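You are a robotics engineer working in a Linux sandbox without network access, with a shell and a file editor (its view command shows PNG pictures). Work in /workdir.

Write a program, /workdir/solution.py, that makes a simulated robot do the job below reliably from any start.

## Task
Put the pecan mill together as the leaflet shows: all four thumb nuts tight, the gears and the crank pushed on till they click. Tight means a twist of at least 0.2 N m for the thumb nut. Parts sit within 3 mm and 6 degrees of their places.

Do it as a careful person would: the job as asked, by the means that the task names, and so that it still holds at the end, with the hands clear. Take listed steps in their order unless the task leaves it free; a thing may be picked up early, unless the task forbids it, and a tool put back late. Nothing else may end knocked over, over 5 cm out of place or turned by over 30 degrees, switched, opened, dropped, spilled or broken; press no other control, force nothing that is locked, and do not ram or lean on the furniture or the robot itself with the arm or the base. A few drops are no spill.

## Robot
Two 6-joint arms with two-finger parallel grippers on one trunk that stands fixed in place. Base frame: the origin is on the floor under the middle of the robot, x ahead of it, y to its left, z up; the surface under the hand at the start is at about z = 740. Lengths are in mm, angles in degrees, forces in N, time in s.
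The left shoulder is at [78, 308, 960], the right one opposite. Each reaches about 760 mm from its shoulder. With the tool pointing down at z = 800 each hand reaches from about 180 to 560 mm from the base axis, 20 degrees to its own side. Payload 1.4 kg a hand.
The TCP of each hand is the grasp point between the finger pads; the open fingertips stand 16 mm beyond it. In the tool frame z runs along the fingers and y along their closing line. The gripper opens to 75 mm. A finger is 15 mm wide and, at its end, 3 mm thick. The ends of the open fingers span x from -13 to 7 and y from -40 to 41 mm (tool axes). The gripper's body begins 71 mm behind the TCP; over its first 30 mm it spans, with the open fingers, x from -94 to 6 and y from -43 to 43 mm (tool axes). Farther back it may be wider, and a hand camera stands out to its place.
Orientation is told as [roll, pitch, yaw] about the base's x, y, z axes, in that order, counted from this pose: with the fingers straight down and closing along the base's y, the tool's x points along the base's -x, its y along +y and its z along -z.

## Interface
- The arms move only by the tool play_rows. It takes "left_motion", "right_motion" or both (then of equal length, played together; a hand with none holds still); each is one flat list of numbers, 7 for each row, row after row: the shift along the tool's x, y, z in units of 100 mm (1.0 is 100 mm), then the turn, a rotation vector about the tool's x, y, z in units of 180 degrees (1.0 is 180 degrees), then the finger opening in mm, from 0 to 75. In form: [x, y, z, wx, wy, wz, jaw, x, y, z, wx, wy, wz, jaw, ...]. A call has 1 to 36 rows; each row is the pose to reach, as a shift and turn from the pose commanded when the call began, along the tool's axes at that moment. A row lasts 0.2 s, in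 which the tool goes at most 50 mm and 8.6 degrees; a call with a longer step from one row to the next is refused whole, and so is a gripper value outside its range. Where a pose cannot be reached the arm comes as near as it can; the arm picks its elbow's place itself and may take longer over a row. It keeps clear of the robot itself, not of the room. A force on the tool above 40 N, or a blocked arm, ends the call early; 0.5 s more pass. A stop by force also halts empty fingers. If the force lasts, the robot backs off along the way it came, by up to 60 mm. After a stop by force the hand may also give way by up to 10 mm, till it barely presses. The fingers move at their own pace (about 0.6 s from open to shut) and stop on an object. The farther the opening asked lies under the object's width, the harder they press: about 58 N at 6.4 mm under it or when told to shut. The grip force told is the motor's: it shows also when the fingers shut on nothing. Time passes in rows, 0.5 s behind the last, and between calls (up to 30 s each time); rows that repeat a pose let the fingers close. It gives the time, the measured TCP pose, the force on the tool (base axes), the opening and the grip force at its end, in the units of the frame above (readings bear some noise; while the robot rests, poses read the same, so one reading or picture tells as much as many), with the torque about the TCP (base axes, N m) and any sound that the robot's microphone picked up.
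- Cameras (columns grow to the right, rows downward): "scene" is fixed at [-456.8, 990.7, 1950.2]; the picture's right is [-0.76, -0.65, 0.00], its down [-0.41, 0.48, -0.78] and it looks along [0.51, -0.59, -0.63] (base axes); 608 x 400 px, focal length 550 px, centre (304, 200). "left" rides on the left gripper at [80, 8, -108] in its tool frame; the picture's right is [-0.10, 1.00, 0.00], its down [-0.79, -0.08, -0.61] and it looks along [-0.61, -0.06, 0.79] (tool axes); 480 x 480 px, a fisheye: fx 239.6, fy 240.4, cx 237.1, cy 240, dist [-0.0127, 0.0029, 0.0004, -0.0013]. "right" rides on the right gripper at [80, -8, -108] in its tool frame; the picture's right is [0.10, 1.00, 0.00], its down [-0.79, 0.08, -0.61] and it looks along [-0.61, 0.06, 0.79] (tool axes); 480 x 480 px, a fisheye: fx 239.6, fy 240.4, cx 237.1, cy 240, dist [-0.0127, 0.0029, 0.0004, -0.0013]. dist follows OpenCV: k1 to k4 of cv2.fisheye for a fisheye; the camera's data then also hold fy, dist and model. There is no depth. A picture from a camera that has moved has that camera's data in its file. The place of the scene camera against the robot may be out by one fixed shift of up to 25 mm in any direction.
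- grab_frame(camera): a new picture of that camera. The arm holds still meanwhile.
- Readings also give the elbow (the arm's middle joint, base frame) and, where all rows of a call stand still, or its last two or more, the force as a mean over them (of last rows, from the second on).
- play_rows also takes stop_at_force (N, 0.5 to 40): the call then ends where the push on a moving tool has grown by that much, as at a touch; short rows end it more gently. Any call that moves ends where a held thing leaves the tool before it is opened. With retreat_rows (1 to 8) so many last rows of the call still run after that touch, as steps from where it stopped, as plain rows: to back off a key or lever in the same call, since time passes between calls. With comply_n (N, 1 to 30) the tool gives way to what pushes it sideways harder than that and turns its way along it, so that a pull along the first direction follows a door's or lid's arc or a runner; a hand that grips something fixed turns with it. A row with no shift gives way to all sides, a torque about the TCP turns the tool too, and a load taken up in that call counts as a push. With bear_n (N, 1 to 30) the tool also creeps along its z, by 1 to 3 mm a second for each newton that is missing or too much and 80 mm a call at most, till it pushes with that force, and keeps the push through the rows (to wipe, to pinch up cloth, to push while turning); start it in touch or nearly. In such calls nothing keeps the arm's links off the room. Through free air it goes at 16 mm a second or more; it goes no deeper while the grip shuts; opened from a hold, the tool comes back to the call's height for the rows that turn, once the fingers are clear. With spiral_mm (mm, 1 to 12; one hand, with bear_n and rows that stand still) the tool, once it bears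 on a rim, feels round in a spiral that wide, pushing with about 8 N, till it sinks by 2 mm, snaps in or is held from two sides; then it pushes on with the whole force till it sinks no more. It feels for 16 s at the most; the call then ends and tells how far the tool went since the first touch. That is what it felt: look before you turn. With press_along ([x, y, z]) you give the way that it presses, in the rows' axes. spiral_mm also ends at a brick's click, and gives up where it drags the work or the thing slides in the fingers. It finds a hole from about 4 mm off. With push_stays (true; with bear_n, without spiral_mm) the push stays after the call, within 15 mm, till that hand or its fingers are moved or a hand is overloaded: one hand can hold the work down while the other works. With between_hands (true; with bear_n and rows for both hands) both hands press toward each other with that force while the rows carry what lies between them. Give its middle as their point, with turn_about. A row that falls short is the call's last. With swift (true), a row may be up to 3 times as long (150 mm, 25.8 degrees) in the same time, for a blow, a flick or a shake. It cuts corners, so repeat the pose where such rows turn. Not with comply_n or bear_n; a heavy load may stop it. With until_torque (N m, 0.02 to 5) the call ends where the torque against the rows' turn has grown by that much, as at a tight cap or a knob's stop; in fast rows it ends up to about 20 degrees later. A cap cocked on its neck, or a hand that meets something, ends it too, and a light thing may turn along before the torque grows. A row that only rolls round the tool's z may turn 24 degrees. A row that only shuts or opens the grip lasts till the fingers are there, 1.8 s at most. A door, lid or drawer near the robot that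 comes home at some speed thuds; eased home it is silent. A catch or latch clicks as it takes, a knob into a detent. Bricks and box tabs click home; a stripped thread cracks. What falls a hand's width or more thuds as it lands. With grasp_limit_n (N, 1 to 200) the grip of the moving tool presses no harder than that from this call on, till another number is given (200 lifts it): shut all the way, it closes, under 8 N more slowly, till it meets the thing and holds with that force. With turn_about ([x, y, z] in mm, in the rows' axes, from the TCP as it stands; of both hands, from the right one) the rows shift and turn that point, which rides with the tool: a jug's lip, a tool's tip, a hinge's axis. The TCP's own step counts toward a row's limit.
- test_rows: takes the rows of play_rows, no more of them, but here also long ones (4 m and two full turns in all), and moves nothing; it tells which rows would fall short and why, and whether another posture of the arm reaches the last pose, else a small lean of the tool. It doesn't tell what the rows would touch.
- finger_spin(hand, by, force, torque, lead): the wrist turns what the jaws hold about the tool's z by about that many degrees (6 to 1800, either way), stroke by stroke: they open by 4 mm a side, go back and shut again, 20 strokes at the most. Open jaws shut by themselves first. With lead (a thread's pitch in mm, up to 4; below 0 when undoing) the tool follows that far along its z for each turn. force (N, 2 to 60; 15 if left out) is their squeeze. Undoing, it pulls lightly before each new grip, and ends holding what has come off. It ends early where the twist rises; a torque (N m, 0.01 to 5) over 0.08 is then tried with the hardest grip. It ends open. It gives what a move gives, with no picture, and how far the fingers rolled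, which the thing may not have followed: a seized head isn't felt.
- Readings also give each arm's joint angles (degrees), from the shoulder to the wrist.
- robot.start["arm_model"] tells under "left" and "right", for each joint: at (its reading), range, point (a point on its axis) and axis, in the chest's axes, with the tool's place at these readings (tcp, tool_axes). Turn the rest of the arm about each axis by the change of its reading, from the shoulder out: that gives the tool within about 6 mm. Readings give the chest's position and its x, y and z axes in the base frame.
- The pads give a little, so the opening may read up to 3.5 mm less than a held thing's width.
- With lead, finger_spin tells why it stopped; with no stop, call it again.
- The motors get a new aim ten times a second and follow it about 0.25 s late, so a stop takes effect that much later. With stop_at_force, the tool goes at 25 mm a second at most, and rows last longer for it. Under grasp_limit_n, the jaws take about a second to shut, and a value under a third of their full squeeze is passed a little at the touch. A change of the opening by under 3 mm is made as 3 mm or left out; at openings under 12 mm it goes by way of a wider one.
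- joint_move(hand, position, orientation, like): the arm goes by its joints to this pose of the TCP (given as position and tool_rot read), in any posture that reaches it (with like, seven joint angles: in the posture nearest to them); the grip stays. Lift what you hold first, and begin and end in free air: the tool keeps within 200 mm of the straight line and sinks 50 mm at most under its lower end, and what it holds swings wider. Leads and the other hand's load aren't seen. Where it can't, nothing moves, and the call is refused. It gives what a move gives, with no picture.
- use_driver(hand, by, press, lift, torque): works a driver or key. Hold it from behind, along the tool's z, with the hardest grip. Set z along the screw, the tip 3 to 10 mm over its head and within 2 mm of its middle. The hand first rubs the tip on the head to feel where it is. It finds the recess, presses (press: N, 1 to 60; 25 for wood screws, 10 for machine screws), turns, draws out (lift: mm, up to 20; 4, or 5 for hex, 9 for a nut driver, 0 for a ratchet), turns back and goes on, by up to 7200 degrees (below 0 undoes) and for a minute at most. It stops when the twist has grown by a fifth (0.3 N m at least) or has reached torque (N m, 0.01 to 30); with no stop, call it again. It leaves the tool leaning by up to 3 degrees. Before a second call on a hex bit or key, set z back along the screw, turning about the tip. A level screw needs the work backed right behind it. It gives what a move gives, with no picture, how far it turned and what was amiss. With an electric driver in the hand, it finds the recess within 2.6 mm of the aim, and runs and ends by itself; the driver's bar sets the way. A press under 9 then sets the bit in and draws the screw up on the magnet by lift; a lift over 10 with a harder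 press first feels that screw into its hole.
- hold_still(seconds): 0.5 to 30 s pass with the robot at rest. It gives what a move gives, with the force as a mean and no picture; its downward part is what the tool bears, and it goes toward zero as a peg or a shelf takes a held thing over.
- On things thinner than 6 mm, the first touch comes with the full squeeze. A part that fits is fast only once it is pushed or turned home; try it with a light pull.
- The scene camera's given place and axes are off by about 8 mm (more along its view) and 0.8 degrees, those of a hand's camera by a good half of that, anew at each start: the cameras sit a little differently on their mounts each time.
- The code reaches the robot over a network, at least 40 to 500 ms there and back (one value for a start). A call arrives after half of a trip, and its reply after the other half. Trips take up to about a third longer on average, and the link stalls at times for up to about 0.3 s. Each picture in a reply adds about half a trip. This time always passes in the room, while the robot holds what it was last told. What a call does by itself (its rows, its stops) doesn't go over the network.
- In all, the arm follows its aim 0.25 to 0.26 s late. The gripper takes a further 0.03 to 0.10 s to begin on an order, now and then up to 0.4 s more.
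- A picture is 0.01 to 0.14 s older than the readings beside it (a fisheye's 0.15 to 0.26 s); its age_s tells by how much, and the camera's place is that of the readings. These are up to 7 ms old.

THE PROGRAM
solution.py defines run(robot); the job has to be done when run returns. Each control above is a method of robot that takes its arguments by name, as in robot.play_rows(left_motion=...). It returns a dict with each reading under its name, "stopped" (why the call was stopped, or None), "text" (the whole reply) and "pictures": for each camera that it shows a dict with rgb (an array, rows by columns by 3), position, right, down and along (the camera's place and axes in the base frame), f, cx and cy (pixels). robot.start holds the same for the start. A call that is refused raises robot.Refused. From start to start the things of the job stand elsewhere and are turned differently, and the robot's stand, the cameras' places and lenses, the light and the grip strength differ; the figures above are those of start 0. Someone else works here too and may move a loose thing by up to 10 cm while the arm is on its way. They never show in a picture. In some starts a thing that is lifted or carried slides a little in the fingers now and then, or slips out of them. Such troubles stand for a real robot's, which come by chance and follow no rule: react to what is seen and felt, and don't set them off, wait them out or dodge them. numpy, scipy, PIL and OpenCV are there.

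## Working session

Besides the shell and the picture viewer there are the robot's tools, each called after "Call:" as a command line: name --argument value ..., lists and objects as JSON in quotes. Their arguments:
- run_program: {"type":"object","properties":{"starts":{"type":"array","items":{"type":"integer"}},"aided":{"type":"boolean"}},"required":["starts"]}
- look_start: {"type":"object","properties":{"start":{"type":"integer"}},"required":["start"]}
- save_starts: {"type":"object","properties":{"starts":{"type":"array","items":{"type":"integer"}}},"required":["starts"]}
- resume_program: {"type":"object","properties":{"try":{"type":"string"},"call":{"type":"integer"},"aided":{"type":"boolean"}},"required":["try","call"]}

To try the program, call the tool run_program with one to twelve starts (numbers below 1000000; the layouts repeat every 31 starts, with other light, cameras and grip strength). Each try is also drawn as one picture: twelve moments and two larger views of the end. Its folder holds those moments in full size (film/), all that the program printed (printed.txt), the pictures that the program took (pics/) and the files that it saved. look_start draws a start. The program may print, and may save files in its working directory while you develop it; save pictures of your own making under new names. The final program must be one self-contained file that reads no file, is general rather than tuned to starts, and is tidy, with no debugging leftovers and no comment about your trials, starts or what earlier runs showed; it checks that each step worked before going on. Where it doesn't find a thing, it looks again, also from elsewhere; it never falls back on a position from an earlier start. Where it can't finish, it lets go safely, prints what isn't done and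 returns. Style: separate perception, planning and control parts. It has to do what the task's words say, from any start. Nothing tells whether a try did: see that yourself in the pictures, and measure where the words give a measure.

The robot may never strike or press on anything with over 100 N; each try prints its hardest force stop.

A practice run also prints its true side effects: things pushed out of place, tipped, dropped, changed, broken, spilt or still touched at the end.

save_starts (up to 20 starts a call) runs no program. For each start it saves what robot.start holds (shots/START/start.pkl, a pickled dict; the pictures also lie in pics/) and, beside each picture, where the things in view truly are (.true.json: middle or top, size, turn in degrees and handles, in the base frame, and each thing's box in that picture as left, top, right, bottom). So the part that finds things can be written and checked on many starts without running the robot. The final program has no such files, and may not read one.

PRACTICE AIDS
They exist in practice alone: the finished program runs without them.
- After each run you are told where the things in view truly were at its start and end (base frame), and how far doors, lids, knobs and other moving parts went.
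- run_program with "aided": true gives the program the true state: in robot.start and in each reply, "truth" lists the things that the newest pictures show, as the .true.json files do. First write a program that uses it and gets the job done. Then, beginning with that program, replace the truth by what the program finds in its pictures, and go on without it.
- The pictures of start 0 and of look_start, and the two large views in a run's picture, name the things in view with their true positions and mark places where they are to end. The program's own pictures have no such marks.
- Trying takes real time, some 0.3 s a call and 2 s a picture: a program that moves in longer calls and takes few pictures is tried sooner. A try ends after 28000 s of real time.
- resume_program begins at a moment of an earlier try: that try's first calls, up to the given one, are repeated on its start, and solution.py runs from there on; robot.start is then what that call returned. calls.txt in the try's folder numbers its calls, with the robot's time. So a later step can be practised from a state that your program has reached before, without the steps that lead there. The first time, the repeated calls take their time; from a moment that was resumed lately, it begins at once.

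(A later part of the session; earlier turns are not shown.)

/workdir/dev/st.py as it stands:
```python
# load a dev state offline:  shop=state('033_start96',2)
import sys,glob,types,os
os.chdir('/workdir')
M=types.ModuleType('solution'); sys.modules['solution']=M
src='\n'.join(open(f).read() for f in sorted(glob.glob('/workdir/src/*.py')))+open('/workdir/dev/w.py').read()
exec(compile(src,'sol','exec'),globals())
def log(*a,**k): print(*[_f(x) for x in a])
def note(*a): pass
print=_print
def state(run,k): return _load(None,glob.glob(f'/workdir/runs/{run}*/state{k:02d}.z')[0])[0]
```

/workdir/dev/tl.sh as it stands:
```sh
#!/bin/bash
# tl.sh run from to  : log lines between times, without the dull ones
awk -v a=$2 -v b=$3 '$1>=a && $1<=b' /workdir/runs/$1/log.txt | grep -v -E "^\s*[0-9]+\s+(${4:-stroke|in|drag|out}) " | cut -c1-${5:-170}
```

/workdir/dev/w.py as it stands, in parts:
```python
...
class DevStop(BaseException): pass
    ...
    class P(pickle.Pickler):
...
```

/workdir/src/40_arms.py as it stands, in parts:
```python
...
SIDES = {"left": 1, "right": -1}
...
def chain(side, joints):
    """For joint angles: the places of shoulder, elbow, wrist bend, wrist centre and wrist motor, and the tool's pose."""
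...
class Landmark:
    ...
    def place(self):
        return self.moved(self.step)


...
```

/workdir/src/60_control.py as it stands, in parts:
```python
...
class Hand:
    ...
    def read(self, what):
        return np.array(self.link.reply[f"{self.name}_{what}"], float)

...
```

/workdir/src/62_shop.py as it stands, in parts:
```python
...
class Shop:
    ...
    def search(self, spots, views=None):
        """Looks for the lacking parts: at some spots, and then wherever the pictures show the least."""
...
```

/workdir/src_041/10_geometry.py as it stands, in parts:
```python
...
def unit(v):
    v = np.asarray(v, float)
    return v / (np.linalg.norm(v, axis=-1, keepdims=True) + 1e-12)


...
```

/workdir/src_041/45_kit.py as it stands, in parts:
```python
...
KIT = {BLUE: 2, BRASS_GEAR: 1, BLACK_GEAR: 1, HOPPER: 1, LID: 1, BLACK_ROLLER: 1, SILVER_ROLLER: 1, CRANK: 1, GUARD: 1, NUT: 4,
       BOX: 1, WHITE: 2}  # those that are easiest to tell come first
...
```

```bash
cd /workdir; dev/tl.sh 041_start136 900 1330 "zzz" 190 | head -70; echo; dev/tl.sh 041_start139 2800 2960 "zzz" 190 | head -50
```

```text
  977 search 1 12 [] doubtful [702.0 -3.0 744.0]
 1076 search 2 33 [] doubtful []
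 1113 search 3 39 [] doubtful []
 1113 UNSEEN white bearing
 1113 STEP 5 putting the white bearing in calls 461 cpu 95
 1113 take white bearing [696.0 484.0 741.0] 1 cost 4.2 jaw 24 z [0.7 -0.4 -0.6]
 1126   see white bearing 1.55 [3.7 -4.5 -4.3 -0.1 -0.3 -0.8]
 1128   see white bearing 1.03 [1.2 -1.1 -4.1 -0.2 0.2 -0.4]
 1140   shut [4.0 -1.1 2.9 0.1 0.5 -0.4] w 9.4
 1142   held 0.82 SLID [-7.4 -0.4 -6.9 0.0 -5.4 0.2] w 9.0
 1142 lay white bearing [532.0 324.0 740.0]
 1147   held 0.77  [0.6 0.1 -2.6 -0.3 3.4 0.5] w 9.0
 1151   down [-1.4 -0.4 -0.6 -0.3 0.2 0.2]
 1157 take white bearing [532.0 324.0 740.0] 1 cost 2.3 jaw 24 z [0.3 -0.2 -0.9]
 1160   see white bearing 1.56 [2.3 -2.4 -0.2 -0.2 0.0 0.1]
 1162   see white bearing 1.53 [0.5 0.1 -0.8 0.2 -0.0 0.1]
 1165   shut [-0.0 1.1 0.1 -0.0 0.3 -0.1] w 9.4
 1168   held 0.88  [0.0 0.1 -2.0 0.3 -0.3 0.4] w 9.4
 1168 insert white bearing left z [-0.0 -0.3 -0.9]
 1174   held 0.9  [-1.0 -0.3 -4.5 0.3 -0.6 0.5] w 9.0
 1174   mill left 0.73 [1.4 -3.5 -0.5 -0.3 -0.5 -0.2]
 1180   aside 0.34 0.68 1.15 [0.8 -0.0 -0.5 1.4 -0.7 -0.7]
 1190   held 0.91  [-0.4 -0.0 -0.1 -1.4 0.8 0.8] w 9.0
 1190   mill left 0.7 [-0.2 -3.0 -1.1 -0.3 -0.5 0.2]
 1192   mouth [0.9 -43.8 169.8] [TRUE [[-0.0 -41.0 170.0] 0 1 [898.0 923.0]]]
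 1194   in 60.0 59.2 [-0.6 -0.1 0.0]
 1195   in 51.2 52.0 [0.0 -0.3 0.0]
 1197   in 44.0 45.0 [-0.6 -0.4 0.0]
 1198   in 37.0 37.8 [0.5 -0.4 0.0]
 1200   in 29.8 29.6 [-0.2 -0.8 0.0]
 1201   in 21.6 21.2 [-0.5 -0.1 0.0]
 1203   in 13.2 14.3 [1.6 -0.3 0.0]
 1204   in 6.3 7.3 [0.1 0.4 0.0]
 1205   in -0.7 0.7 [0.4 0.4 0.0]
 1206   in -3 0.7 [0.6 0.7 -0.0]
 1212   mill left 0.67 [-0.2 -2.0 0.2 -0.2 -0.6 0.2]
 1212   confirm white bearing 1.31 [-0.3 0.5 -0.3 0.3 -0.4 -0.5] [TRUE [[-0.0 -42.0 102.0] 0 0 [830.0 855.0]]]
 1212 STEP 6 putting the black roller in calls 513 cpu 99
 1212 take black roller [635.0 383.0 771.0] 1 cost 1.7 jaw 50 z [0.6 0.3 -0.8]
 1221   see black roller 0.64 [-1.7 -1.2 -0.3 0.2 0.0 3.5]
 1221 TROUBLE the black roller is not where it was @put_in>fetch>take>close_in
 1235 search 0 3 [[black roller [625.0 365.0 767.0] 1.33]] doubtful []
 1235 take black roller [625.0 365.0 767.0] 1 cost 3.6 jaw 75.0 z [0.5 -0.7 -0.6]
 1240   see black roller 1.35 [0.2 1.1 -1.5 -0.0 0.0 0.9]
 1242   see black roller 1.37 [0.6 -0.0 -0.8 0.1 0.0 0.5]
 1246   shut [-0.5 0.1 -0.8 0.2 0.1 -0.3] w 65.5
 1248   held 0.81  [0.2 0.5 -1.2 1.4 1.1 0.2] w 65.5
 1248 insert black roller left z [-0.0 -0.3 -1.0]
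 1254   held 0.81  [0.2 0.7 -1.7 1.8 1.5 0.3] w 65.5
 1254   mill left 0.63 [1.5 -3.7 0.2 -0.4 -0.7 -0.2]
 1256   held 0.7  [0.2 0.7 -1.6 2.0 1.4 0.4] w 65.5
 1256   mill left 0.64 [-0.1 -2.8 0.1 -0.4 -0.7 0.0]
 1259   mouth [-20.1 -10.3 163.1] [TRUE [[-19.0 -7.0 164.0] -3 88 [877.0 930.0]]]
 1260   in 40.9 45.3 [1.1 -0.2 -0.4]
 1266   probe 0 42.9 [-3.8 -2.3 -1.3]
 1273   probe 3 38.8 [-6.4 0.7 -4.8]
 1275   in 30.8 33.4 [0.5 -0.3 -0.2]
 1276   in 25.4 28.2 [0.0 -0.2 -0.0]
 1278   in 20.2 24.6 [0.5 0.0 -0.2]
 1286   probe 0 18.5 [-3.1 -0.5 -5.3]
 1288   in 10.5 10.4 [1.0 -0.9 -0.3]
 1289   in 2.4 6.2 [-0.1 -0.0 0.0]
 1290   in -1.8 2.3 [1.1 0.2 -0.4]
 1298   probe 0 -1.8 [-0.4 -1.1 -4.2]
 1300   in -3 -2.0 [2.3 -1.0 -0.8]
 1305   mill left 0.64 [-1.3 -2.7 -0.2 -0.4 -0.4 0.1]
 1305   confirm black roller 0.6 [-2.0 -1.2 -0.8 4.2 0.0 1.4] [TRUE [[-20.0 -7.0 108.0] -6 78 [811.0 885.0]]]
 1313   mill left 0.67 [2.0 -2.7 1.3 -0.1 -0.5 0.2]
 1313   confirm black roller 0.82 [1.2 0.3 -8.8 -0.1 0.0 -0.5] [TRUE [[-20.0 -7.0 108.0] -6 78 [811.0 885.0]]]
 1313 STEP 7 putting the silver roller in calls 559 cpu 103

 2816   inspect 0 [[[739.8 -5.0 753.1] [3.0 -9.6 -0.0] 1.03]] [[[756.0 2.0 752.0] -165.0 90] [[722.0 -41.0 748.0] 72.0 0] [[525.0 187.0 903.0] -140.0 0]]
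 2816 search 1 12 [[thumb nut [740.0 -5.0 753.0] 1.03]] doubtful []
 2904 search 2 30 [] doubtful [734.0 553.0 753.0]
 2950 search 3 39 [] doubtful [746.0 545.0 753.0]
 2950 UNSEEN thumb nut
 2950 STEP 14 tightening the thumb nut calls 1190 cpu 227
 2950 screw right 11 tilt 40
```

```bash
cd /workdir; dev/tl.sh 041_start136 747 977 "zzz" 190 | head -60; ls runs/041_start136/n08* runs/041_start136/n07[89]*|tr '\n' ' '; cat /tmp/dry.out
```

```text
  747 take white bearing [436.0 360.0 740.0] 1 cost 8.6 jaw 24 z [0.5 -0.2 -0.9]
  748   see white bearing 1.53 [-2.1 1.1 -0.8 -0.2 -0.2 -0.5]
  750   see white bearing 1.39 [0.1 -1.3 -1.4 -0.2 -0.2 -0.2]
  754   shut [1.2 -0.6 0.6 0.2 0.2 -0.1] w 9.4
  756   held 0.64  [-0.0 0.0 -1.6 0.1 0.0 0.2] w 9.4
  756 insert white bearing left z [-0.0 -0.5 -0.9]
  762   held 0.85  [-0.7 -0.3 -0.3 0.5 -0.9 0.3] w 9.4
  762   mill left 0.66 [0.5 2.2 -0.4 -0.6 -0.6 0.1]
  769   aside 0.47 0.79 1.12 [1.5 0.0 -1.2 2.1 0.1 -0.8]
  784   held 0.84  [-1.0 -0.1 -0.0 -2.0 0.8 1.1] w 9.4
  784   mill left 0.65 [4.7 10.1 4.6 0.5 -0.8 -0.1]
  787   mouth [0.4 43.5 165.3] [TRUE [[2.0 51.0 171.0] -180 1 [899.0 924.0]]]
  789   in 55.5 54.2 [-0.5 0.1 0.0]
  791   in 46.2 53.8 [-0.0 0.5 0.0]
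  797   probe 0 53.7 [0.5 1.2 -0.1]
  804   probe 3 53.8 [-1.6 0.7 0.1]
  812   probe -3 53.2 [3.7 -1.1 -0.6]
  820   probe 6 54.0 [-6.3 1.3 0.2]
  828   probe 0 54.1 [-0.7 0.8 0.3]
  836   probe -6 53.7 [6.9 0.0 -0.1]
  838   out 59.3
  839   out 60.7
  843   mill left 0.62 [-4.5 -6.1 0.0 -0.3 -0.6 0.1]
  843   confirm white bearing 0.96 [4.3 -0.2 10.9 -0.5 -0.2 -1.4] [TRUE [[8.0 45.0 128.0] 179 52 [830.0 907.0]]]
  847   mill left 0.67 [0.5 -0.8 0.4 0.1 -0.3 -0.1]
  847   confirm white bearing 0.0 [0.0 0.0 0.0 0.0 0.0 0.0] [TRUE [[8.0 45.0 128.0] 179 52 [830.0 907.0]]]
  855   mill left 0.64 [2.5 -1.0 3.0 0.4 -0.3 0.1]
  855   confirm white bearing 0.0 [0.0 0.0 0.0 0.0 0.0 0.0] [TRUE [[8.0 45.0 128.0] 179 52 [830.0 907.0]]]
  863   mill left 0.7 [-0.8 -0.6 0.3 0.1 -0.1 0.3]
  863   confirm white bearing 0.0 [0.0 0.0 0.0 0.0 0.0 0.0] [TRUE [[8.0 45.0 128.0] 179 52 [830.0 907.0]]]
  871   mill left 0.71 [0.9 -2.4 0.5 -0.1 -0.3 0.5]
  871   confirm white bearing 0.49 [3.1 -4.9 -14.3 1.2 0.5 1.1] [TRUE [[8.0 45.0 128.0] 179 52 [830.0 907.0]]]
  875   mill left 0.76 [-0.4 -3.8 -0.5 -0.3 -0.3 0.5]
  875   confirm white bearing 0.41 [-2.4 -10.5 -4.0 3.6 -1.0 -0.2] [TRUE [[8.0 45.0 128.0] 179 52 [830.0 907.0]]]
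  899 search 0 3 [] doubtful [698.0 3.0 745.0]
  977 search 1 12 [] doubtful [702.0 -3.0 744.0]
runs/041_start136/n0784_053.jpg runs/041_start136/n0843_054.jpg runs/041_start136/n0843_055.jpg runs/041_start136/n0847_056.jpg runs/041_start136/n0847_057.jpg runs/041_start136/n0855_058.jpg runs/041_start136/n0855_059.jpg runs/041_start136/n0863_060.jpg runs/041_start136/n0863_061.jpg runs/041_start136/n0871_062.jpg runs/041_start136/n0871_063.jpg runs/041_start136/n0875_064.jpg runs/041_start136/n0875_065.jpg 65  take 23 meet 4 drag 1 rake 0 t37 []
```

```bash
cd /workdir; for r in runs/041*; do echo "== ${r: -3} $(grep -c DROP $r/log.txt)"; awk '/ take /{k=$3" "$4} /TROUBLE.*left the tool/{n=split($0,a,"@"); print $1,k,a[n]}' $r/log.txt | cut -c1-110; done
```

```text
== 131 4
2048 blue bearing put_in>insert>go>travel>follow>play
2304 blue bearing put_in>insert>go>travel>follow>play
2614 blue bearing recover>put_back>glide>follow>play
== 132 0
3116 brass gear put_in>insert>go>travel>follow>play
== 133 0
2747 black gear recover>put_back>go>travel>follow>play
== 134 0
968 hopper [563.0 put_in>insert>go>travel>follow>play
== 135 4
== 136 4
== 137 0
4485 black gear put_in>fetch>make_way>move_aside>set_aside>lay_down>go>travel>follow>play
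== 138 0
== 139 0
636 black gear put_in>fetch>search>overview>go>travel>follow>play
== 140 0
== 141 0
733 blue bearing put_in>insert>go>travel>follow>play
1836 thumb nut put_in>insert>go>travel>follow>play
4281 brass gear recover>put_back>go>travel>follow>play
4391 brass gear put_in>insert>go>travel>follow>play
== 142 0
```

```bash
cd /workdir; dev/tl.sh 041_start131 2020 3000 "mill|  in |out |aside|route" 200 | head -90; cat /tmp/dry.out
```

```text
 2025   probe -6 2.1 [-0.1 -1.6 -3.0]
 2030   confirm silver roller 1.56 [0.4 -1.3 0.6 -0.7 0.0 0.0] [TRUE [[20.8 -17.4 114.0] 0 90 [834.0 875.0]]]
 2030 STEP 8 putting the blue bearing in calls 857 cpu 179
 2030 take blue bearing [375.0 241.0 740.0] 1 cost 3.6 jaw 24 z [0.4 -0.2 -0.9]
 2037   see blue bearing 1.52 [-1.6 -0.6 0.6 0.0 0.1 -0.2]
 2039   see blue bearing 1.39 [-1.9 2.3 0.7 0.1 0.3 -1.2]
 2042   shut [0.8 0.5 -1.1 -0.0 0.2 0.0] w 9.0
 2044   held 0.92  [1.3 1.3 0.2 -0.3 0.5 -1.7] w 9.0
 2044 insert blue bearing left z [0.0 -0.5 -0.9]
 2048   STOP left at [6.8 -4.7 97.8 57.6 77.9 -20.8] rows [6.6 5.4 136.0 8.9 78.0 -19.5] [19.5 61.3 21.5 85.8 61.2 -67.3] [stopped in row 16 (left hand): the held thing left the tool; the commanded po
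 2048 TROUBLE the left arm stopped: stopped in row 16 (left hand): the held thing left the tool; the commanded pose is now the measured one @put_in>insert>go>travel>follow>play
 2077 search 0 3 [[blue bearing [382.0 236.0 739.0] 1.52]] doubtful []
 2122 search 1 9 [] doubtful []
 2213 search 2 27 [] doubtful [765.0 663.0 753.0 824.0 731.0 743.0]
 2272 search 3 39 [] doubtful [423.0 724.0 753.0 735.0 655.0 743.0]
 2272 take blue bearing [382.0 236.0 740.0] 1 cost 3.2 jaw 24 z [0.6 -0.2 -0.8]
 2289   see blue bearing 1.34 [-2.8 3.4 1.5 0.5 0.1 -0.4]
 2291   see blue bearing 1.38 [-0.7 -1.0 0.9 -0.2 -0.0 0.5]
 2298   shut [0.3 -1.0 -0.2 0.2 0.3 0.1] w 9.0
 2300   held 0.91  [-0.3 0.3 0.5 -1.1 0.5 -0.3] w 9.0
 2300 insert blue bearing left z [0.0 -0.6 -0.8]
 2304   STOP left at [7.7 -11.4 124.8 26.8 80.0 -12.1] rows [7.6 2.6 143.2 -6.1 80.0 -12.1] [17.6 49.8 45.9 68.3 51.8 -67.9] [stopped in row 12 (left hand): the held thing left the tool; the commanded
 2304 TROUBLE the left arm stopped: stopped in row 12 (left hand): the held thing left the tool; the commanded pose is now the measured one @put_in>insert>go>travel>follow>play
 2336 search 0 3 [] doubtful []
 2390 search 1 9 [] doubtful []
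 2478 search 2 27 [] doubtful [741.0 669.0 753.0 407.0 718.0 753.0]
 2557 search 3 39 [] doubtful [513.0 705.0 743.0 747.0 668.0 753.0]
 2557 take blue bearing [414.0 515.0 740.0] 1 cost 5.4 jaw 24 z [-0.4 0.3 -0.9]
 2573   see blue bearing 1.63 [3.4 3.2 0.0 1.1 -0.0 -0.1]
 2575   see blue bearing 1.6 [-0.6 -2.4 0.6 -0.4 0.0 0.1]
 2578   shut [-0.1 -0.1 0.2 0.2 -0.2 0.3] w 9.0
 2580   held 0.97  [-0.9 0.0 2.9 -0.6 -0.8 -0.3] w 9.0
 2580 insert blue bearing left z [-0.0 -0.5 -0.9]
 2590   held 0.96  [1.6 0.2 0.0 -0.1 -3.9 -1.1] w 9.0
 2604   held 0.85 SLID [-3.7 0.0 6.8 0.8 -7.0 -0.9] w 9.0
 2604 TROUBLE the blue bearing has slid in the fingers @put_in>insert>take_aim
 2604 put back blue bearing
 2614   STOP left at [-49.1 40.7 102.9 34.2 58.7 93.2] rows [-49.3 41.0 102.5 34.9 58.0 92.7] [-49.3 41.9 103.2 33.7 58.0 92.7] [stopped in row 3 (left hand): the held thing left the tool; the command
 2614 TROUBLE the left arm stopped: stopped in row 3 (left hand): the held thing left the tool; the commanded pose is now the measured one @recover>put_back>glide>follow>play
 2638 search 0 3 [[blue bearing [413.0 507.0 741.0] 1.34]] doubtful [429.0 720.0 753.0]
 2694 search 1 12 [] doubtful []
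 2777 search 2 30 [[blue bearing [404.0 240.0 741.0] 1.01]] doubtful [751.0 652.0 753.0 801.0 658.0 753.0]
 2834 search 3 42 [] doubtful [741.0 654.0 753.0 513.0 705.0 743.0]
 2834 take blue bearing [404.0 240.0 741.0] 1 cost 2.2 jaw 24 z [0.6 0.0 -0.8]
 2848   see blue bearing 0.16 [-0.5 -12.8 -0.4 -0.1 0.0 -2.4]
 2848 TROUBLE the blue bearing is not where it was @put_in>fetch>take>close_in
 2886 search 0 3 [[blue bearing [388.0 188.0 745.0] 1.56]] doubtful []
 2927 search 1 9 [] doubtful [276.0 274.0 753.0]
65  take 23 meet 4 drag 1 rake 0 t37 []
66  take 22 meet 2 drag 1 rake 0 t34 []
64  take 20 meet 0 drag 1 rake 3 t74 []
67  take 22 meet 0 drag 1 rake 0 t31 []
68  take 25 meet 2 drag 1 rake 0 t35 []
69  take 22 meet 3 drag 1 rake 0 t27 []
```

```bash
cd /workdir; cat dev/pick.py | head -30; sed -n 1,30p dev/pics.py; ls runs/041_start131/pics | wc -l; ls runs/041_start131/pics | sed -n '200,203p'; grep -n "TRUE\|true\|blue" runs/041_start131/*.txt | grep -v log.txt | cut -c1-200 | head
```

```text
import sys,glob,re,cv2,numpy as np
# pick.py out cols crop(x0,y0,x1,y1|-) scale run:time[:k] ...
out,cols,crop,sc=sys.argv[1],int(sys.argv[2]),sys.argv[3],float(sys.argv[4]); ims=[]
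for a in sys.argv[5:]:
    r,t,*k=a.split(':'); fs=sorted(glob.glob(f'/workdir/runs/{r}/n*.jpg')); d=[abs(int(re.search(r'n(\d+)_',f.split('/')[-1]).group(1))-int(t)) for f in fs]
    c=[f for f,x in zip(fs,d) if x==min(d)]; im=cv2.imread(c[int(k[0]) if k else -1]); head=im[:34,:480].copy()
    if crop!='-': x0,y0,x1,y1=map(int,crop.split(',')); im=im[y0:y1,x0:x1].copy(); w=min(480,im.shape[1]); im[:34,:w]=head[:,:w]
    ims.append(cv2.resize(im,None,fx=sc,fy=sc,interpolation=cv2.INTER_AREA))
while len(ims)%cols: ims.append(ims[0]*0)
cv2.imwrite(out,np.vstack([np.hstack(ims[i:i+cols]) for i in range(0,len(ims),cols)]),[1,85])
exec(open('/workdir/dev/st.py').read())
import json,re
from PIL import Image
def pics_of(run):
    t=[float(l.split()[1]) for l in open(f'runs/{run}/calls.txt') if l[0].isdigit() and 'grab_frame' in l]
    fs=sorted(glob.glob(f'runs/{run}/pics/*.png'),key=lambda f:int(os.path.basename(f).split('_')[0]))
    fs=[f for f in fs if not os.path.basename(f).startswith('000')]
    assert len(fs)==len(t),(len(fs),len(t))
    return [(a,f) for a,f in zip(t,fs) if 'scene' not in f]
def view_of(shop,f,width):
    p=json.load(open(f[:-4]+'.json')); p['rgb']=np.array(Image.open(f).convert('RGB'))
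    return View(p,shop.hands['right' in f].arm,width)
def views_until(shop,run,t,n,width=4): return [view_of(shop,f,width) for a,f in pics_of(run) if a<t+1.2][-n:]
def view_at(shop,run,t,width): return views_until(shop,run,t,1,width)[0]
def state_at(run,t):
    k=[int(l.split()[2]) for l in open(f'runs/{run}/log.txt') if ' STEP ' in l and float(l.split()[0])<=t][-1]
    return state(run,max(k,1))
1302
1170_left.png
1172_left.json
1172_left.png
1174_left.json
```

```bash
cd /workdir; cat > dev/raw.py <<'E'
# raw.py out run t0 t1 cols size : montage of the raw pictures between two times
import sys,glob,os,cv2,numpy as np
out,run,t0,t1,cols,size=sys.argv[1],sys.argv[2],*map(int,sys.argv[3:7])
t=[float(l.split()[1]) for l in open(f'/workdir/runs/{run}/calls.txt') if l[0].isdigit() and 'grab_frame' in l]
fs=sorted(glob.glob(f'/workdir/runs/{run}/pics/*.png'),key=lambda f:int(os.path.basename(f).split('_')[0])); fs=[f for f in fs if not os.path.basename(f).startswith('000')]
ims=[]
for a,f in zip(t,fs):
    if t0<=a<=t1 and ('scene' not in f or len(sys.argv)>7):
        im=cv2.resize(cv2.imread(f),(size,size),interpolation=cv2.INTER_AREA if size<480 else cv2.INTER_CUBIC); cv2.putText(im,f'{a:.0f}',(3,16),0,.55,(255,255,255),2); ims.append(im)
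while len(ims)%cols: ims.append(ims[0]*0)
cv2.imwrite(out,np.vstack([np.hstack(ims[i:i+cols]) for i in range(0,len(ims),cols)]),[1,85])
E
python3 dev/raw.py v/a.jpg 041_start131 2305 2365 3 420
```

```text
(no output)
```

View /workdir/v/a.jpg

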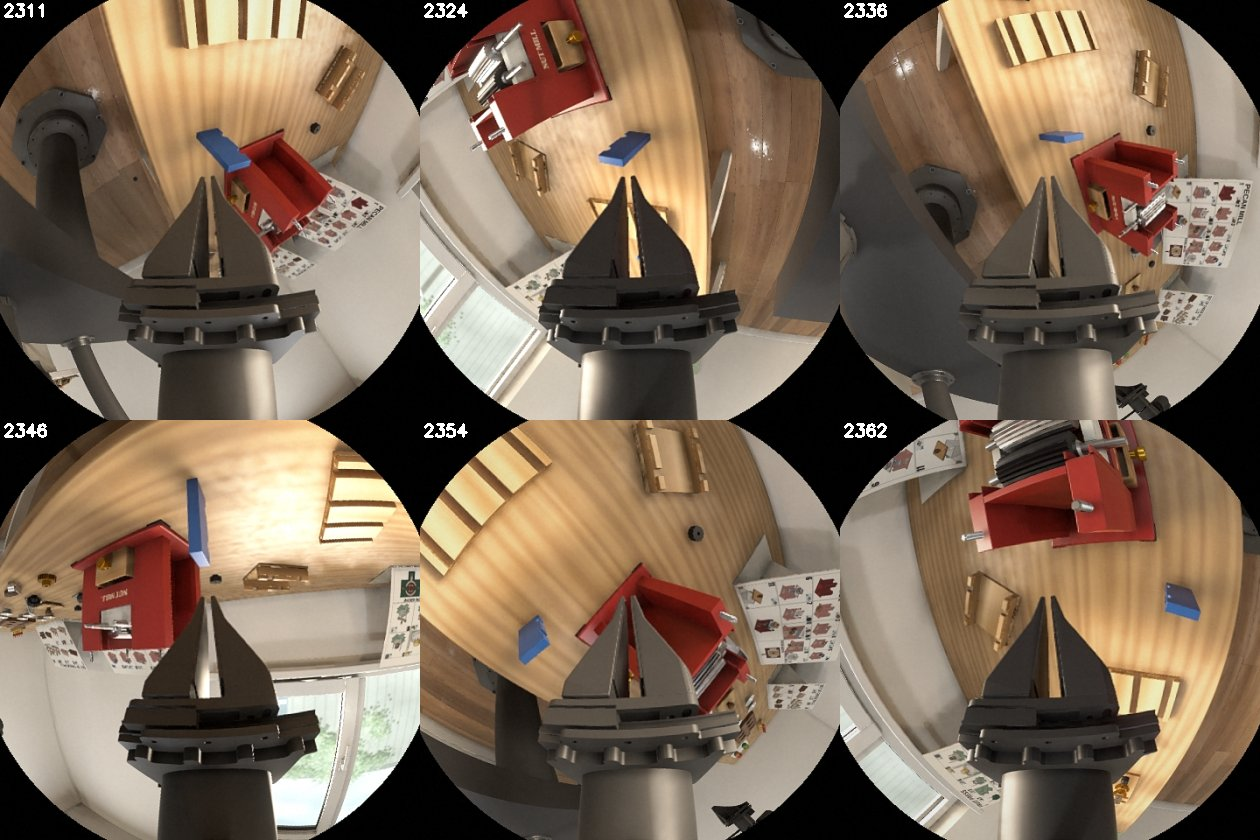

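```bash
cd /workdir; cat > dev/drops.py <<'E'
exec(open('/workdir/dev/st.py').read())
import re
for f in sorted(sum([glob.glob(f'runs/{b}*/log.txt') for b in sys.argv[1:]],[])):
    L=open(f).read().splitlines(); kind=None; t0=0
    for i,l in enumerate(L):
        m=re.match(r'\s*(\d+) take (.*?) \[(.*?)\]',l)
        if m: kind=m[2]; src=m[3]
        if ' shut ' in l: t0=int(l.split()[0])
        m=re.match(r'\s*(\d+)   STOP (\w+) at \[(.*?)\].*left the tool',l)
        if m:
            p=chain(SIDES[m[2]],np.array(m[3].split(),float))[1][:3,3].round()
            nxt=[x for x in L[i+1:i+40] if ' search ' in x or ' take ' in x][:5]; found=[re.search(re.escape(kind)+r' \[(.*?)\] (\S+?)\]',x) for x in nxt if ' search ' in x]
            k=next((j for j,x in enumerate(found) if x),None)
            print(f[5:17],m[1],kind,'from',src.replace('.0',''),'after',int(m[1])-t0,'s at',p,L[i+1].split('@')[-1].split('>go')[0][-25:],'FOUND r%d %s %s'%(k,found[k][1].replace('.0',''),found[k][2]) if k is not None else 'not found')
E
python3 dev/drops.py 03 04 | cut -c1-190; cat /tmp/dry.out
```

```text
034_start101 690 catch box from 415 310 740 after 9 s at [371.  44. 767.] feel_in>glide>follow>play not found
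034_start104 520 catch box from 304 132 740 after 21 s at [366. 103. 769.] >circle_about>follow>play not found
034_start96/ 638 catch box from 520 312 740 after 11 s at [357. 142. 778.]  5.0 mm and 0.0 degrees)] not found
034_start98/ 2314 thumb nut from 293 26 740 after 301 s at [327. 159. 915.] 0 -0.0 0.0 0.0 0.0 0.0]   not found
034_start98/ 2324 thumb nut from 293 26 740 after 311 s at [329. 163. 918.] .0 0.0 0.0 0.0 0.0 0.0]   not found
034_start98/ 2334 thumb nut from 293 26 740 after 321 s at [328. 162. 919.] 0 -0.0 0.0 0.0 0.0 0.0]   not found
034_start98/ 2354 thumb nut from 293 26 740 after 341 s at [331. 163. 917.]  -0.0 -0.0 0.0 0.0 0.0]   not found
034_start98/ 2385 thumb nut from 293 26 740 after 372 s at [329. 163. 917.] .0 0.0 0.0 0.0 0.0 0.0]   not found
037_start100 371 thumb nut from 655 144 740 after 5 s at [634. 179. 887.] _aside>set_aside>lay_down FOUND r0 516 277 740 1.15
037_start102 855 white bearing from 398 82 739 after 9 s at [410.  40. 945.] ls>fetch>regrasp>lay_down FOUND r0 522 38 744 1.01
037_start102 955 white bearing from 388 48 740 after 11 s at [444. 158. 994.] ls>fetch>regrasp>lay_down FOUND r1 365 327 736 1.02
037_start99/ 1564 thumb nut from 487 -333 740 after 425 s at [ 493. -143. 1070.] over thumb nut to grip 26 FOUND r0 520 -335 740 1.15
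038_start110 575 blue bearing from 481 298 728 after 4 s at [510. 291. 938.] put_in>insert FOUND r0 573 286 745 1.36
038_start118 2208 thumb nut from 629 -319 740 after 254 s at [347.  58. 916.]    stroke 6.2 None w 23.3 not found
038_start118 2488 thumb nut from 627 -213 740 after 240 s at [446. -85. 917.]    stroke 6.0 None w 22.3 not found
040_start119 2889 hopper lid from 600 -410 740 after 6 s at [ 601. -114.  942.] put_in>insert FOUND r1 611 -181 740 1.17
040_start120 2227 thumb nut from 328 -463 740 after 266 s at [325.  79. 912.]    stroke 6.0 None w 23.6 not found
040_start121 1629 thumb nut from 486 -404 740 after 228 s at [ 534. -150.  915.]    stroke 6.4 None w 23.9 FOUND r0 205 -21 740 1.21
040_start124 360 white bearing from 438 438 740 after 9 s at [358. 121. 787.] ay_down>glide>follow>play FOUND r0 357 133 745 1.49
040_start124 971 blue bearing from 496 96 740 after 50 s at [ 495. -111.  974.] 5 0.9 -0.2 0.7 -0.3 -0.7] not found
040_start125 1513 thumb nut from 332 -366 740 after 267 s at [ 510. -212.  916.]    stroke 6.5 None w 23.3 not found
040_start125 2351 thumb nut from 370 -277 740 after 280 s at [ 506. -122.  918.]    stroke 6.2 None w 23.3 not found
040_start126 267 catch box from 388 240 740 after 2 s at [443. 256. 820.] ch>take>glide>follow>play FOUND r0 398 233 740 1.38
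040_start126 1863 thumb nut from 232 -22 740 after 277 s at [350. 163. 916.]    stroke 7.3 None w 22.6 not found
040_start127 3462 brass gear from 354 -335 740 after 138 s at [463. 313. 985.] put_in>press_home>park not found
040_start128 857 hopper from 586 -182 740 after 5 s at [ 578. -164. 1142.] put_in>insert FOUND r0 621 -147 740 1.26
040_start128 2354 thumb nut from 460 -169 740 after 249 s at [304. -13. 918.]    stroke 6.0 None w 22.9 not found
040_start128 2367 thumb nut from 460 -169 740 after 262 s at [305. -26. 923.] .0] 164 0 [895.0 912.0]]] not found
041_start131 2048 blue bearing from 375 241 740 after 6 s at [ 383.  242. 1041.] put_in>insert FOUND r0 382 236 739 1.52
041_start131 2304 blue bearing from 382 236 740 after 6 s at [391. 235. 965.] put_in>insert not found
041_start131 2614 blue bearing from 414 515 740 after 36 s at [413. 518. 806.] ut_back>glide>follow>play FOUND r0 413 507 741 1.34
041_start132 3116 brass gear from 508 -84 740 after 5 s at [528. -92. 916.] put_in>insert FOUND r0 519 -79 760 1.08
041_start133 2496 thumb nut from 626 -276 740 after 274 s at [ 422. -204.  910.]    stroke 6.2 None w 21.7 not found
041_start133 2747 black gear from 474 -253 740 after 211 s at [ 415. -137. 1110.] recover>put_back not found
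041_start134 968 hopper from 563 -57 740 after 5 s at [ 547.  -36. 1162.] put_in>insert FOUND r0 592 -117 740 1.02
041_start134 1888 thumb nut from 353 87 740 after 242 s at [391.  91. 914.]    stroke 6.0 None w 22.3 not found
041_start137 2502 thumb nut from 337 -184 740 after 259 s at [463. 177. 912.]    stroke 6.2 None w 23.4 FOUND r0 618 38 757 1.08
041_start137 4485 black gear from 388 36 740 after 8 s at [397.  17. 866.] _aside>set_aside>lay_down FOUND r0 397 29 760 1.19
041_start138 1490 thumb nut from 484 48 740 after 250 s at [393.   5. 913.]    stroke 6.4 None w 23.8 not found
041_start139 636 black gear from 432 -51 740 after 67 s at [446. 263. 916.] _in>fetch>search>overview not found
041_start139 1390 white bearing from 656 391 741 after 54 s at [ 452.  134. 1019.] .4 -9.8 2.0 0.5 0.4 -0.8] not found
041_start140 2647 thumb nut from 378 -265 742 after 360 s at [469.  88. 916.]    stroke 6.3 None w 23.1 not found
041_start140 2947 thumb nut from 397 -423 740 after 251 s at [395. -43. 914.]    stroke 6.4 None w 23.8 not found
041_start141 733 blue bearing from 474 297 740 after 4 s at [499. 291. 938.] put_in>insert FOUND r0 571 277 745 1.48
041_start141 1836 thumb nut from 314 -307 740 after 4 s at [ 314. -323.  885.] put_in>insert not found
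041_start141 3241 thumb nut from 357 -468 743 after 273 s at [430.  40. 917.]    stroke 6.0 None w 22.1 not found
041_start141 4281 brass gear from 247 229 740 after 110 s at [259. 233. 888.] recover>put_back FOUND r0 254 236 740 1.13
041_start141 4391 brass gear from 254 235 740 after 7 s at [263. 238. 895.] put_in>insert FOUND r0 250 256 760 1.17
041_start142 1430 thumb nut from 316 0 740 after 266 s at [536. 150. 918.]    stroke 6.9 None w 23.2 not found
041_start142 1770 thumb nut from 227 -12 743 after 291 s at [542.  17. 915.]    stroke 7.1 None w 23.6 not found
041_start142 2424 thumb nut from 584 -259 740 after 286 s at [442.  -4. 925.]    stroke 6.2 None w 23.2 not found
65  take 23 meet 4 drag 1 rake 0 t37 []
66  take 22 meet 2 drag 1 rake 0 t34 []
64  take 20 meet 0 drag 1 rake 3 t74 []
67  take 22 meet 0 drag 1 rake 0 t31 []
68  take 25 meet 2 drag 1 rake 0 t35 []
69  take 22 meet 3 drag 1 rake 0 t27 []
71  take 25 meet 4 drag 1 rake 0 t35 []
70  take 20 meet 2 drag 1 rake 0 t80 []
72  take 20 meet 3 drag 1 rake 0 t30 []
73  take 23 meet 2 drag 2 rake 0 t35 []
74  take 24 meet 2 drag 2 rake 0 t28 []
76  take 22 meet 1 drag 2 rake 0 t29 []
```

```bash
cd /workdir; cat src/25_parts.py | head -110; sed -n '/^class Shape/,/def depth/p' src/20_shapes.py
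```

```text
# ---------------------------------------------------------------- the kit and the hand
# The mill's axes: origin on the bench under the rollers' gap, x along the mill, -y to its front, z up.

TABLE = 740.0
FLOOR, SILL, TOP, STUD_TOP = 5.5, 89.3, 149.4, 169.2
SLOT_Y, AXLE_X, AXLE_Z, PLATE = 44.0, 20.0, 114.2, 4.0
STUDS = [(x, y) for y in (44.0, -44.0) for x in (-74.0, 74.0)]
LEVEL = spin(X, 90)  # lays a z axis level, pointing to the front
SIGNS = (1, -1)


def frame_pieces():
    pieces = [box((-100, 100), (-76, 64), (2, FLOOR)), box((-40, 40), (-53, -35), (54.5, SILL)),
              box((-40, 40), (35, 53), (FLOOR, SILL))]
    for i in SIGNS:
        pieces.append(box((i * 44, i * 50), (-35, 35), (FLOOR, TOP)))
        for j in SIGNS:
            pieces += [box((i * 40, i * 88), (j * 35, j * 53), (FLOOR, TOP)),
                       box((i * 34.7, i * 40), (j * 49.5, j * 53), (SILL, TOP)),
                       box((i * 34.7, i * 40), (j * 35, j * 38.5), (SILL, TOP))]
    return pieces + [barrel(2.7, (TOP, STUD_TOP), stud) for stud in STUDS]


def bearing_pieces(paint, height, notched_on_top):
    notched, plain, sense = (height, 0, -1) if notched_on_top else (0, height, 1)
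    arcs = [circle(5.6, 0, 6, (x, notched), (0, 180 * sense))[:, :2] for x in (AXLE_X, -AXLE_X)]
    face = np.vstack([(-39, plain), (39, plain), (39, notched), *arcs, (-39, notched), (-39, plain)])
    edges = [line(np.insert(face, 1, y, axis=1)) for y in (-5, 5)]
    edges += [line([(x, -5, z), (x, 5, z)]) for x, z in face[:-1] if abs(z - notched) < 0.1 or z == plain]
    return [Piece(box((-39, 39), (-5, 5), (0, height)).corners, paint=paint)] + edges


def box_pieces():
    walls = [box((-35.5, 35.5), ys, (2, 44)) for ys in ((-41, -37.8), (54.8, 58))]
    walls += [box((i * 32.3, i * 35.5), (-37.8, 54.8), (2, 44)) for i in SIGNS]
    knob = [barrel(3.2, (41, 50), (0, 22)).moved(LEVEL), barrel(8, (50, 58.3), (0, 22)).moved(LEVEL)]
    return painted("wooden", box((-35.5, 35.5), (-41, 58), (0, 2)), *walls) + painted("brass", *knob)


def roller_pieces(paint, crank_end):
    shaft = [barrel(4.8, (-53, -32.4), rims=(True, False)), barrel(4.8, (32.4, 55), rims=(False, False)),
             barrel(3.9, (55, 73), rims=(False, not crank_end))] + [barrel(2.9, (73, 90), rims=(False, True))] * crank_end
    return [piece.moved(LEVEL) for piece in painted(paint, barrel(18, (-32.4, 32.4))) + painted("grey", *shaft)]


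def cradle_pieces():
    """What the rollers lie on, in the axes of either roller."""
    return [box((-20, 20), (i * 38, i * 49), (-29, -3)) for i in SIGNS]


def sheet(xs, ys, zs):
    """A thin slab, of which only the upper edges show."""
    slab = box(xs, ys, zs)
    return Piece(slab.corners, slab.edges[4:8])


def hopper_pieces():
    def strip(half, z):
        return np.array([(-half, -half, z), (half, -half, z), (half - 3.2, 3.2 - half, z), (3.2 - half, 3.2 - half, z)])

    walls = [prism(strip(29, PLATE), strip(39.1, 59.5)).moved(spin(Z, 90 * k)) for k in range(4)]
    holes = [line(circle(3.6, PLATE, 12, stud)) for stud in STUDS] + [line(circle(19.7, PLATE))]
    return painted("grey", sheet((-88, 88), (-53, 53), (0, PLATE)), *walls) + holes


def guard_pieces():
    bars = [sheet((-25, 25), (y - 2, y + 2), (0, 4)).moved(spin(Z, a)) for y in (-23, 0, 23) for a in (0, 90)]
    return painted("white", barrel(6.8, (27.5, 44.5)), barrel(2.9, (4, 27.5)), *bars)


def lid_pieces():
    return painted("brown", barrel(12, (25, 36)), barrel(6.4, (13, 25))) + [box((-41, 41), (-41, 41), (8.5, 13))]


def gear_pieces(paint):
    return painted(paint, barrel(18.9, (0, 9)), barrel(10.1, (9, 20))) + [line(circle(4, 20, 12)), line(circle(21.5, 9, 40))]


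def nut_pieces():
    return painted("black", barrel(13.1, (5, 17)), Piece(barrel(6, (0, 5)).corners)) + [line(circle(2.8, 17, 12))]


def crank_pieces():
    handle = barrel(6.5, (4.5, 29), (0, -59), 10.2, (True, False)), barrel(10.2, (29, 46), (0, -59), 7.8, (False, True))
    return painted("brown", *handle) + painted("grey", barrel(10.6, (0, 16)), box((-6.3, 6.3), (-64, 0), (0.5, 4.5)))


# A finger's sections, in tool axes: z, its sloping back's x, its straight front's x, its thickness.
FINGER = [(15.5, -6, 5, 2.6), (8, -12.5, 6.5, 2.8), (0, -19.3, 7, 3.9), (-10, -25.7, 7, 5.4), (-20, -32.1, 7, 8.6),
          (-30, -40.6, 7, 13), (-40, -49.3, 7, 17.2), (-50, -61.1, 7, 21.3), (-60, -80, 7, 23.7)]


@lru_cache(maxsize=64)
def hand_shape(jaw):
    """The fingers at an opening and the gripper's body, as the hand's own camera sees them."""
    pieces = [Piece(box((-94, 7), (-50, 50), (-101, -62)).corners)]
    for side in SIGNS:
        rings = [np.array([(front, side * (jaw / 2 + relief), z), (front, side * (jaw / 2 + thick), z),
                           (back, side * (jaw / 2 + relief + 2), z), (back, side * (jaw / 2 + relief), z)])
                 for z, back, front, thick in FINGER for relief in [max(0, -20 - z) / 20]]
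        pieces += [Piece(np.vstack(pair)) for pair in zip(rings, rings[1:])]
        pieces += [line([r[1] for r in rings[:-1]]), line([r[3] for r in rings[:-2]]), line(rings[0][:2])]
    return Shape(pieces, 1.5)


FRAME, CRADLE = Shape(frame_pieces(), 4.0), Shape(cradle_pieces())
CHEST = Shape([Piece(box((60, 155), (y, y + 110), (825, 895)).corners) for y in range(-440, 440, 110)])
class Shape:
    """A rigid thing made of pieces: it tells what it hides and where its edges run."""

    def __init__(self, pieces, pitch=3.0):
        self.pieces = pieces
        solids = [p.planes() for p in pieces if len(p.corners)]
        self.planes = np.vstack(solids)
        self.first = np.cumsum([0] + [len(s) for s in solids[:-1]])
        self.corners = np.vstack([p.corners for p in pieces])
        self.centre = (self.corners.min(0) + self.corners.max(0)) / 2
        self.radius = np.linalg.norm(self.corners - self.centre, axis=1).max()
        self.limbs = np.vstack([p.limbs for p in pieces])
        self.edges = np.vstack([p.edges for p in pieces])
        spans = self.edges[:, 1] - self.edges[:, 0]
        counts = np.maximum(1, np.round(np.linalg.norm(spans, axis=1) / pitch)).astype(int)
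        index = np.repeat(np.arange(len(counts)), counts)
        share = (np.arange(len(index)) - (np.cumsum(counts) - counts)[index] + 0.5) / counts[index]
        points, tangents = self.edges[index, 0] + spans[index] * share[:, None], unit(spans[index])
        marks = np.concatenate([np.full(len(p.edges), not len(p.corners)) for p in pieces])[index]
        keep = marks | self._creased(points, tangents) if len(points) else marks
        self.points, self.tangents, self.index, self.share = points[keep], tangents[keep], index[keep], share[keep]

    def _creased(self, points, tangents):
        """False where an edge is buried in another piece or lies flush with it."""
        u = unit(np.cross(tangents, (0.31, 0.57, 0.76)))
        v = np.cross(tangents, u)
        angles = np.linspace(0, 2 * np.pi, 24, endpoint=False)
        filled = np.mean([self.depth(points + 0.3 * (np.cos(a) * u + np.sin(a) * v)) < 1e-6 for a in angles], axis=0)
        return (abs(filled - 0.5) > 0.05) & (filled < 0.93)

    def depth(self, points):
```

```bash
cd /workdir; cat > dev/stable.py <<'E'
exec(open('/workdir/dev/st.py').read())
rng=np.random.default_rng(0)
for k in KIT:
    ps=[ConvexHull(p.corners) for p in k.shape.pieces if len(p.corners)>3]
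    com=sum(h.volume*h.points.mean(0) for h in ps)/sum(h.volume for h in ps); P=k.shape.corners[ConvexHull(k.shape.corners).vertices]-com
    D=unit(rng.normal(size=(600,3)))
    for s in [.06]*150+[.02]*100+[.005]*80:
        C=unit(D[:,None]+s*rng.normal(size=(len(D),12,3))); C[:,0]=D; D=C[np.arange(len(D)),(C@P.T).max(-1).argmin(1)]
    T=k.turns[:,:3,:3]; cl=[]
    for d in D:
        for c in cl:
            if (T@d@c[0]).max()>np.cos(np.radians(9)): c[1]+=1; break
        else: cl.append([d,1])
    known=[-r.place[2,:3] for r in k.rests+k.tumbles]
    print(k.name,com.round(1),[(list((d).round(2)),round(n/6),'K' if max((T@d@q).max() for q in known)>.985 else '') for d,n in sorted(cl,key=lambda c:-c[1]) if n>5])
E
python3 dev/stable.py | sed 's/np.float64//g; s/[()]//g'; cat /tmp/dry.out | tail -n +13
```

```text
blue bearing [ 0.   0.  17.2] [[0.0, -1.0, -0.0], 82, 'K', [-0.0, 0.0, -1.0], 9, 'K', [-0.0, 0.0, 1.0], 6, '', [-1.0, -0.0, -0.0], 2, '']
brass gear [-0.  -0.   7.1] [[-0.76, 0.2, 0.61], 41, 'K', [-0.0, 0.0, -1.0], 34, 'K', [-0.97, -0.26, 0.0], 17, 'K', [0.0, -0.0, 1.0], 8, 'K']
black gear [-0.  -0.   7.1] [[0.56, -0.56, 0.61], 38, 'K', [-0.0, 0.0, -1.0], 34, 'K', [0.71, -0.71, -0.0], 16, 'K', [0.0, -0.0, 1.0], 12, 'K']
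hopper [ 0.   0.  13.4] [[-0.0, 0.0, -1.0], 41, 'K', [-0.0, -0.97, 0.24], 24, '', [0.0, 0.0, 1.0], 19, '', [-0.75, 0.0, 0.66], 16, '']
hopper lid [-0.  -0.  13.7] [[-0.0, 0.0, -1.0], 41, 'K', [0.62, -0.0, 0.78], 37, '', [0.0, -0.0, 1.0], 22, '']
black roller [-0.  -0.9  0. ] [[-0.26, -0.0, -0.97], 100, 'K']
silver roller [-0.  -1.4  0. ] [[0.71, 0.0, -0.71], 100, 'K']
crank [ -0.  -36.5  16.4] [[0.99, -0.07, -0.12], 42, 'K', [-0.99, -0.07, -0.12], 41, 'K', [-0.0, -0.01, -1.0], 12, 'K', [-0.12, 0.43, 0.89], 3, '', [0.11, 0.43, 0.89], 2, '']
finger guard [ 0.  -0.  13.4] [[0.91, -0.0, 0.41], 72, 'K', [-0.0, -0.0, -1.0], 28, 'K']
thumb nut [-0.  -0.  10.3] [[0.26, 0.97, -0.0], 43, 'K', [-0.0, 0.0, 1.0], 28, 'K', [0.57, -0.15, -0.81], 20, 'K', [0.0, 0.0, -1.0], 9, 'K']
catch box [-0.   6.6 17.8] [[0.0, 0.0, -1.0], 34, 'K', [-0.0, -0.0, 1.0], 30, '', [-1.0, -0.0, -0.0], 16, '', [1.0, -0.0, -0.0], 13, '', [0.0, 1.0, -0.0], 6, '']
white bearing [ 0.   0.  12.5] [[-0.0, 1.0, 0.0], 78, 'K', [0.0, -0.0, 1.0], 11, '', [-0.0, 0.0, -1.0], 10, 'K', [1.0, 0.0, 0.0], 1, '']
75  take 17 meet 4 drag 1 rake 0 t31 ['LACK thumb nut']
77  take 20 meet 3 drag 1 rake 1 t34 []
78  take 21 meet 3 drag 1 rake 0 t45 []
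79  take 18 meet 0 drag 1 rake 0 t26 []
80  take 20 meet 0 drag 1 rake 0 t31 []
81  take 21 meet 4 drag 1 rake 0 t37 []
82  take 20 meet 4 drag 1 rake 0 t30 []
```

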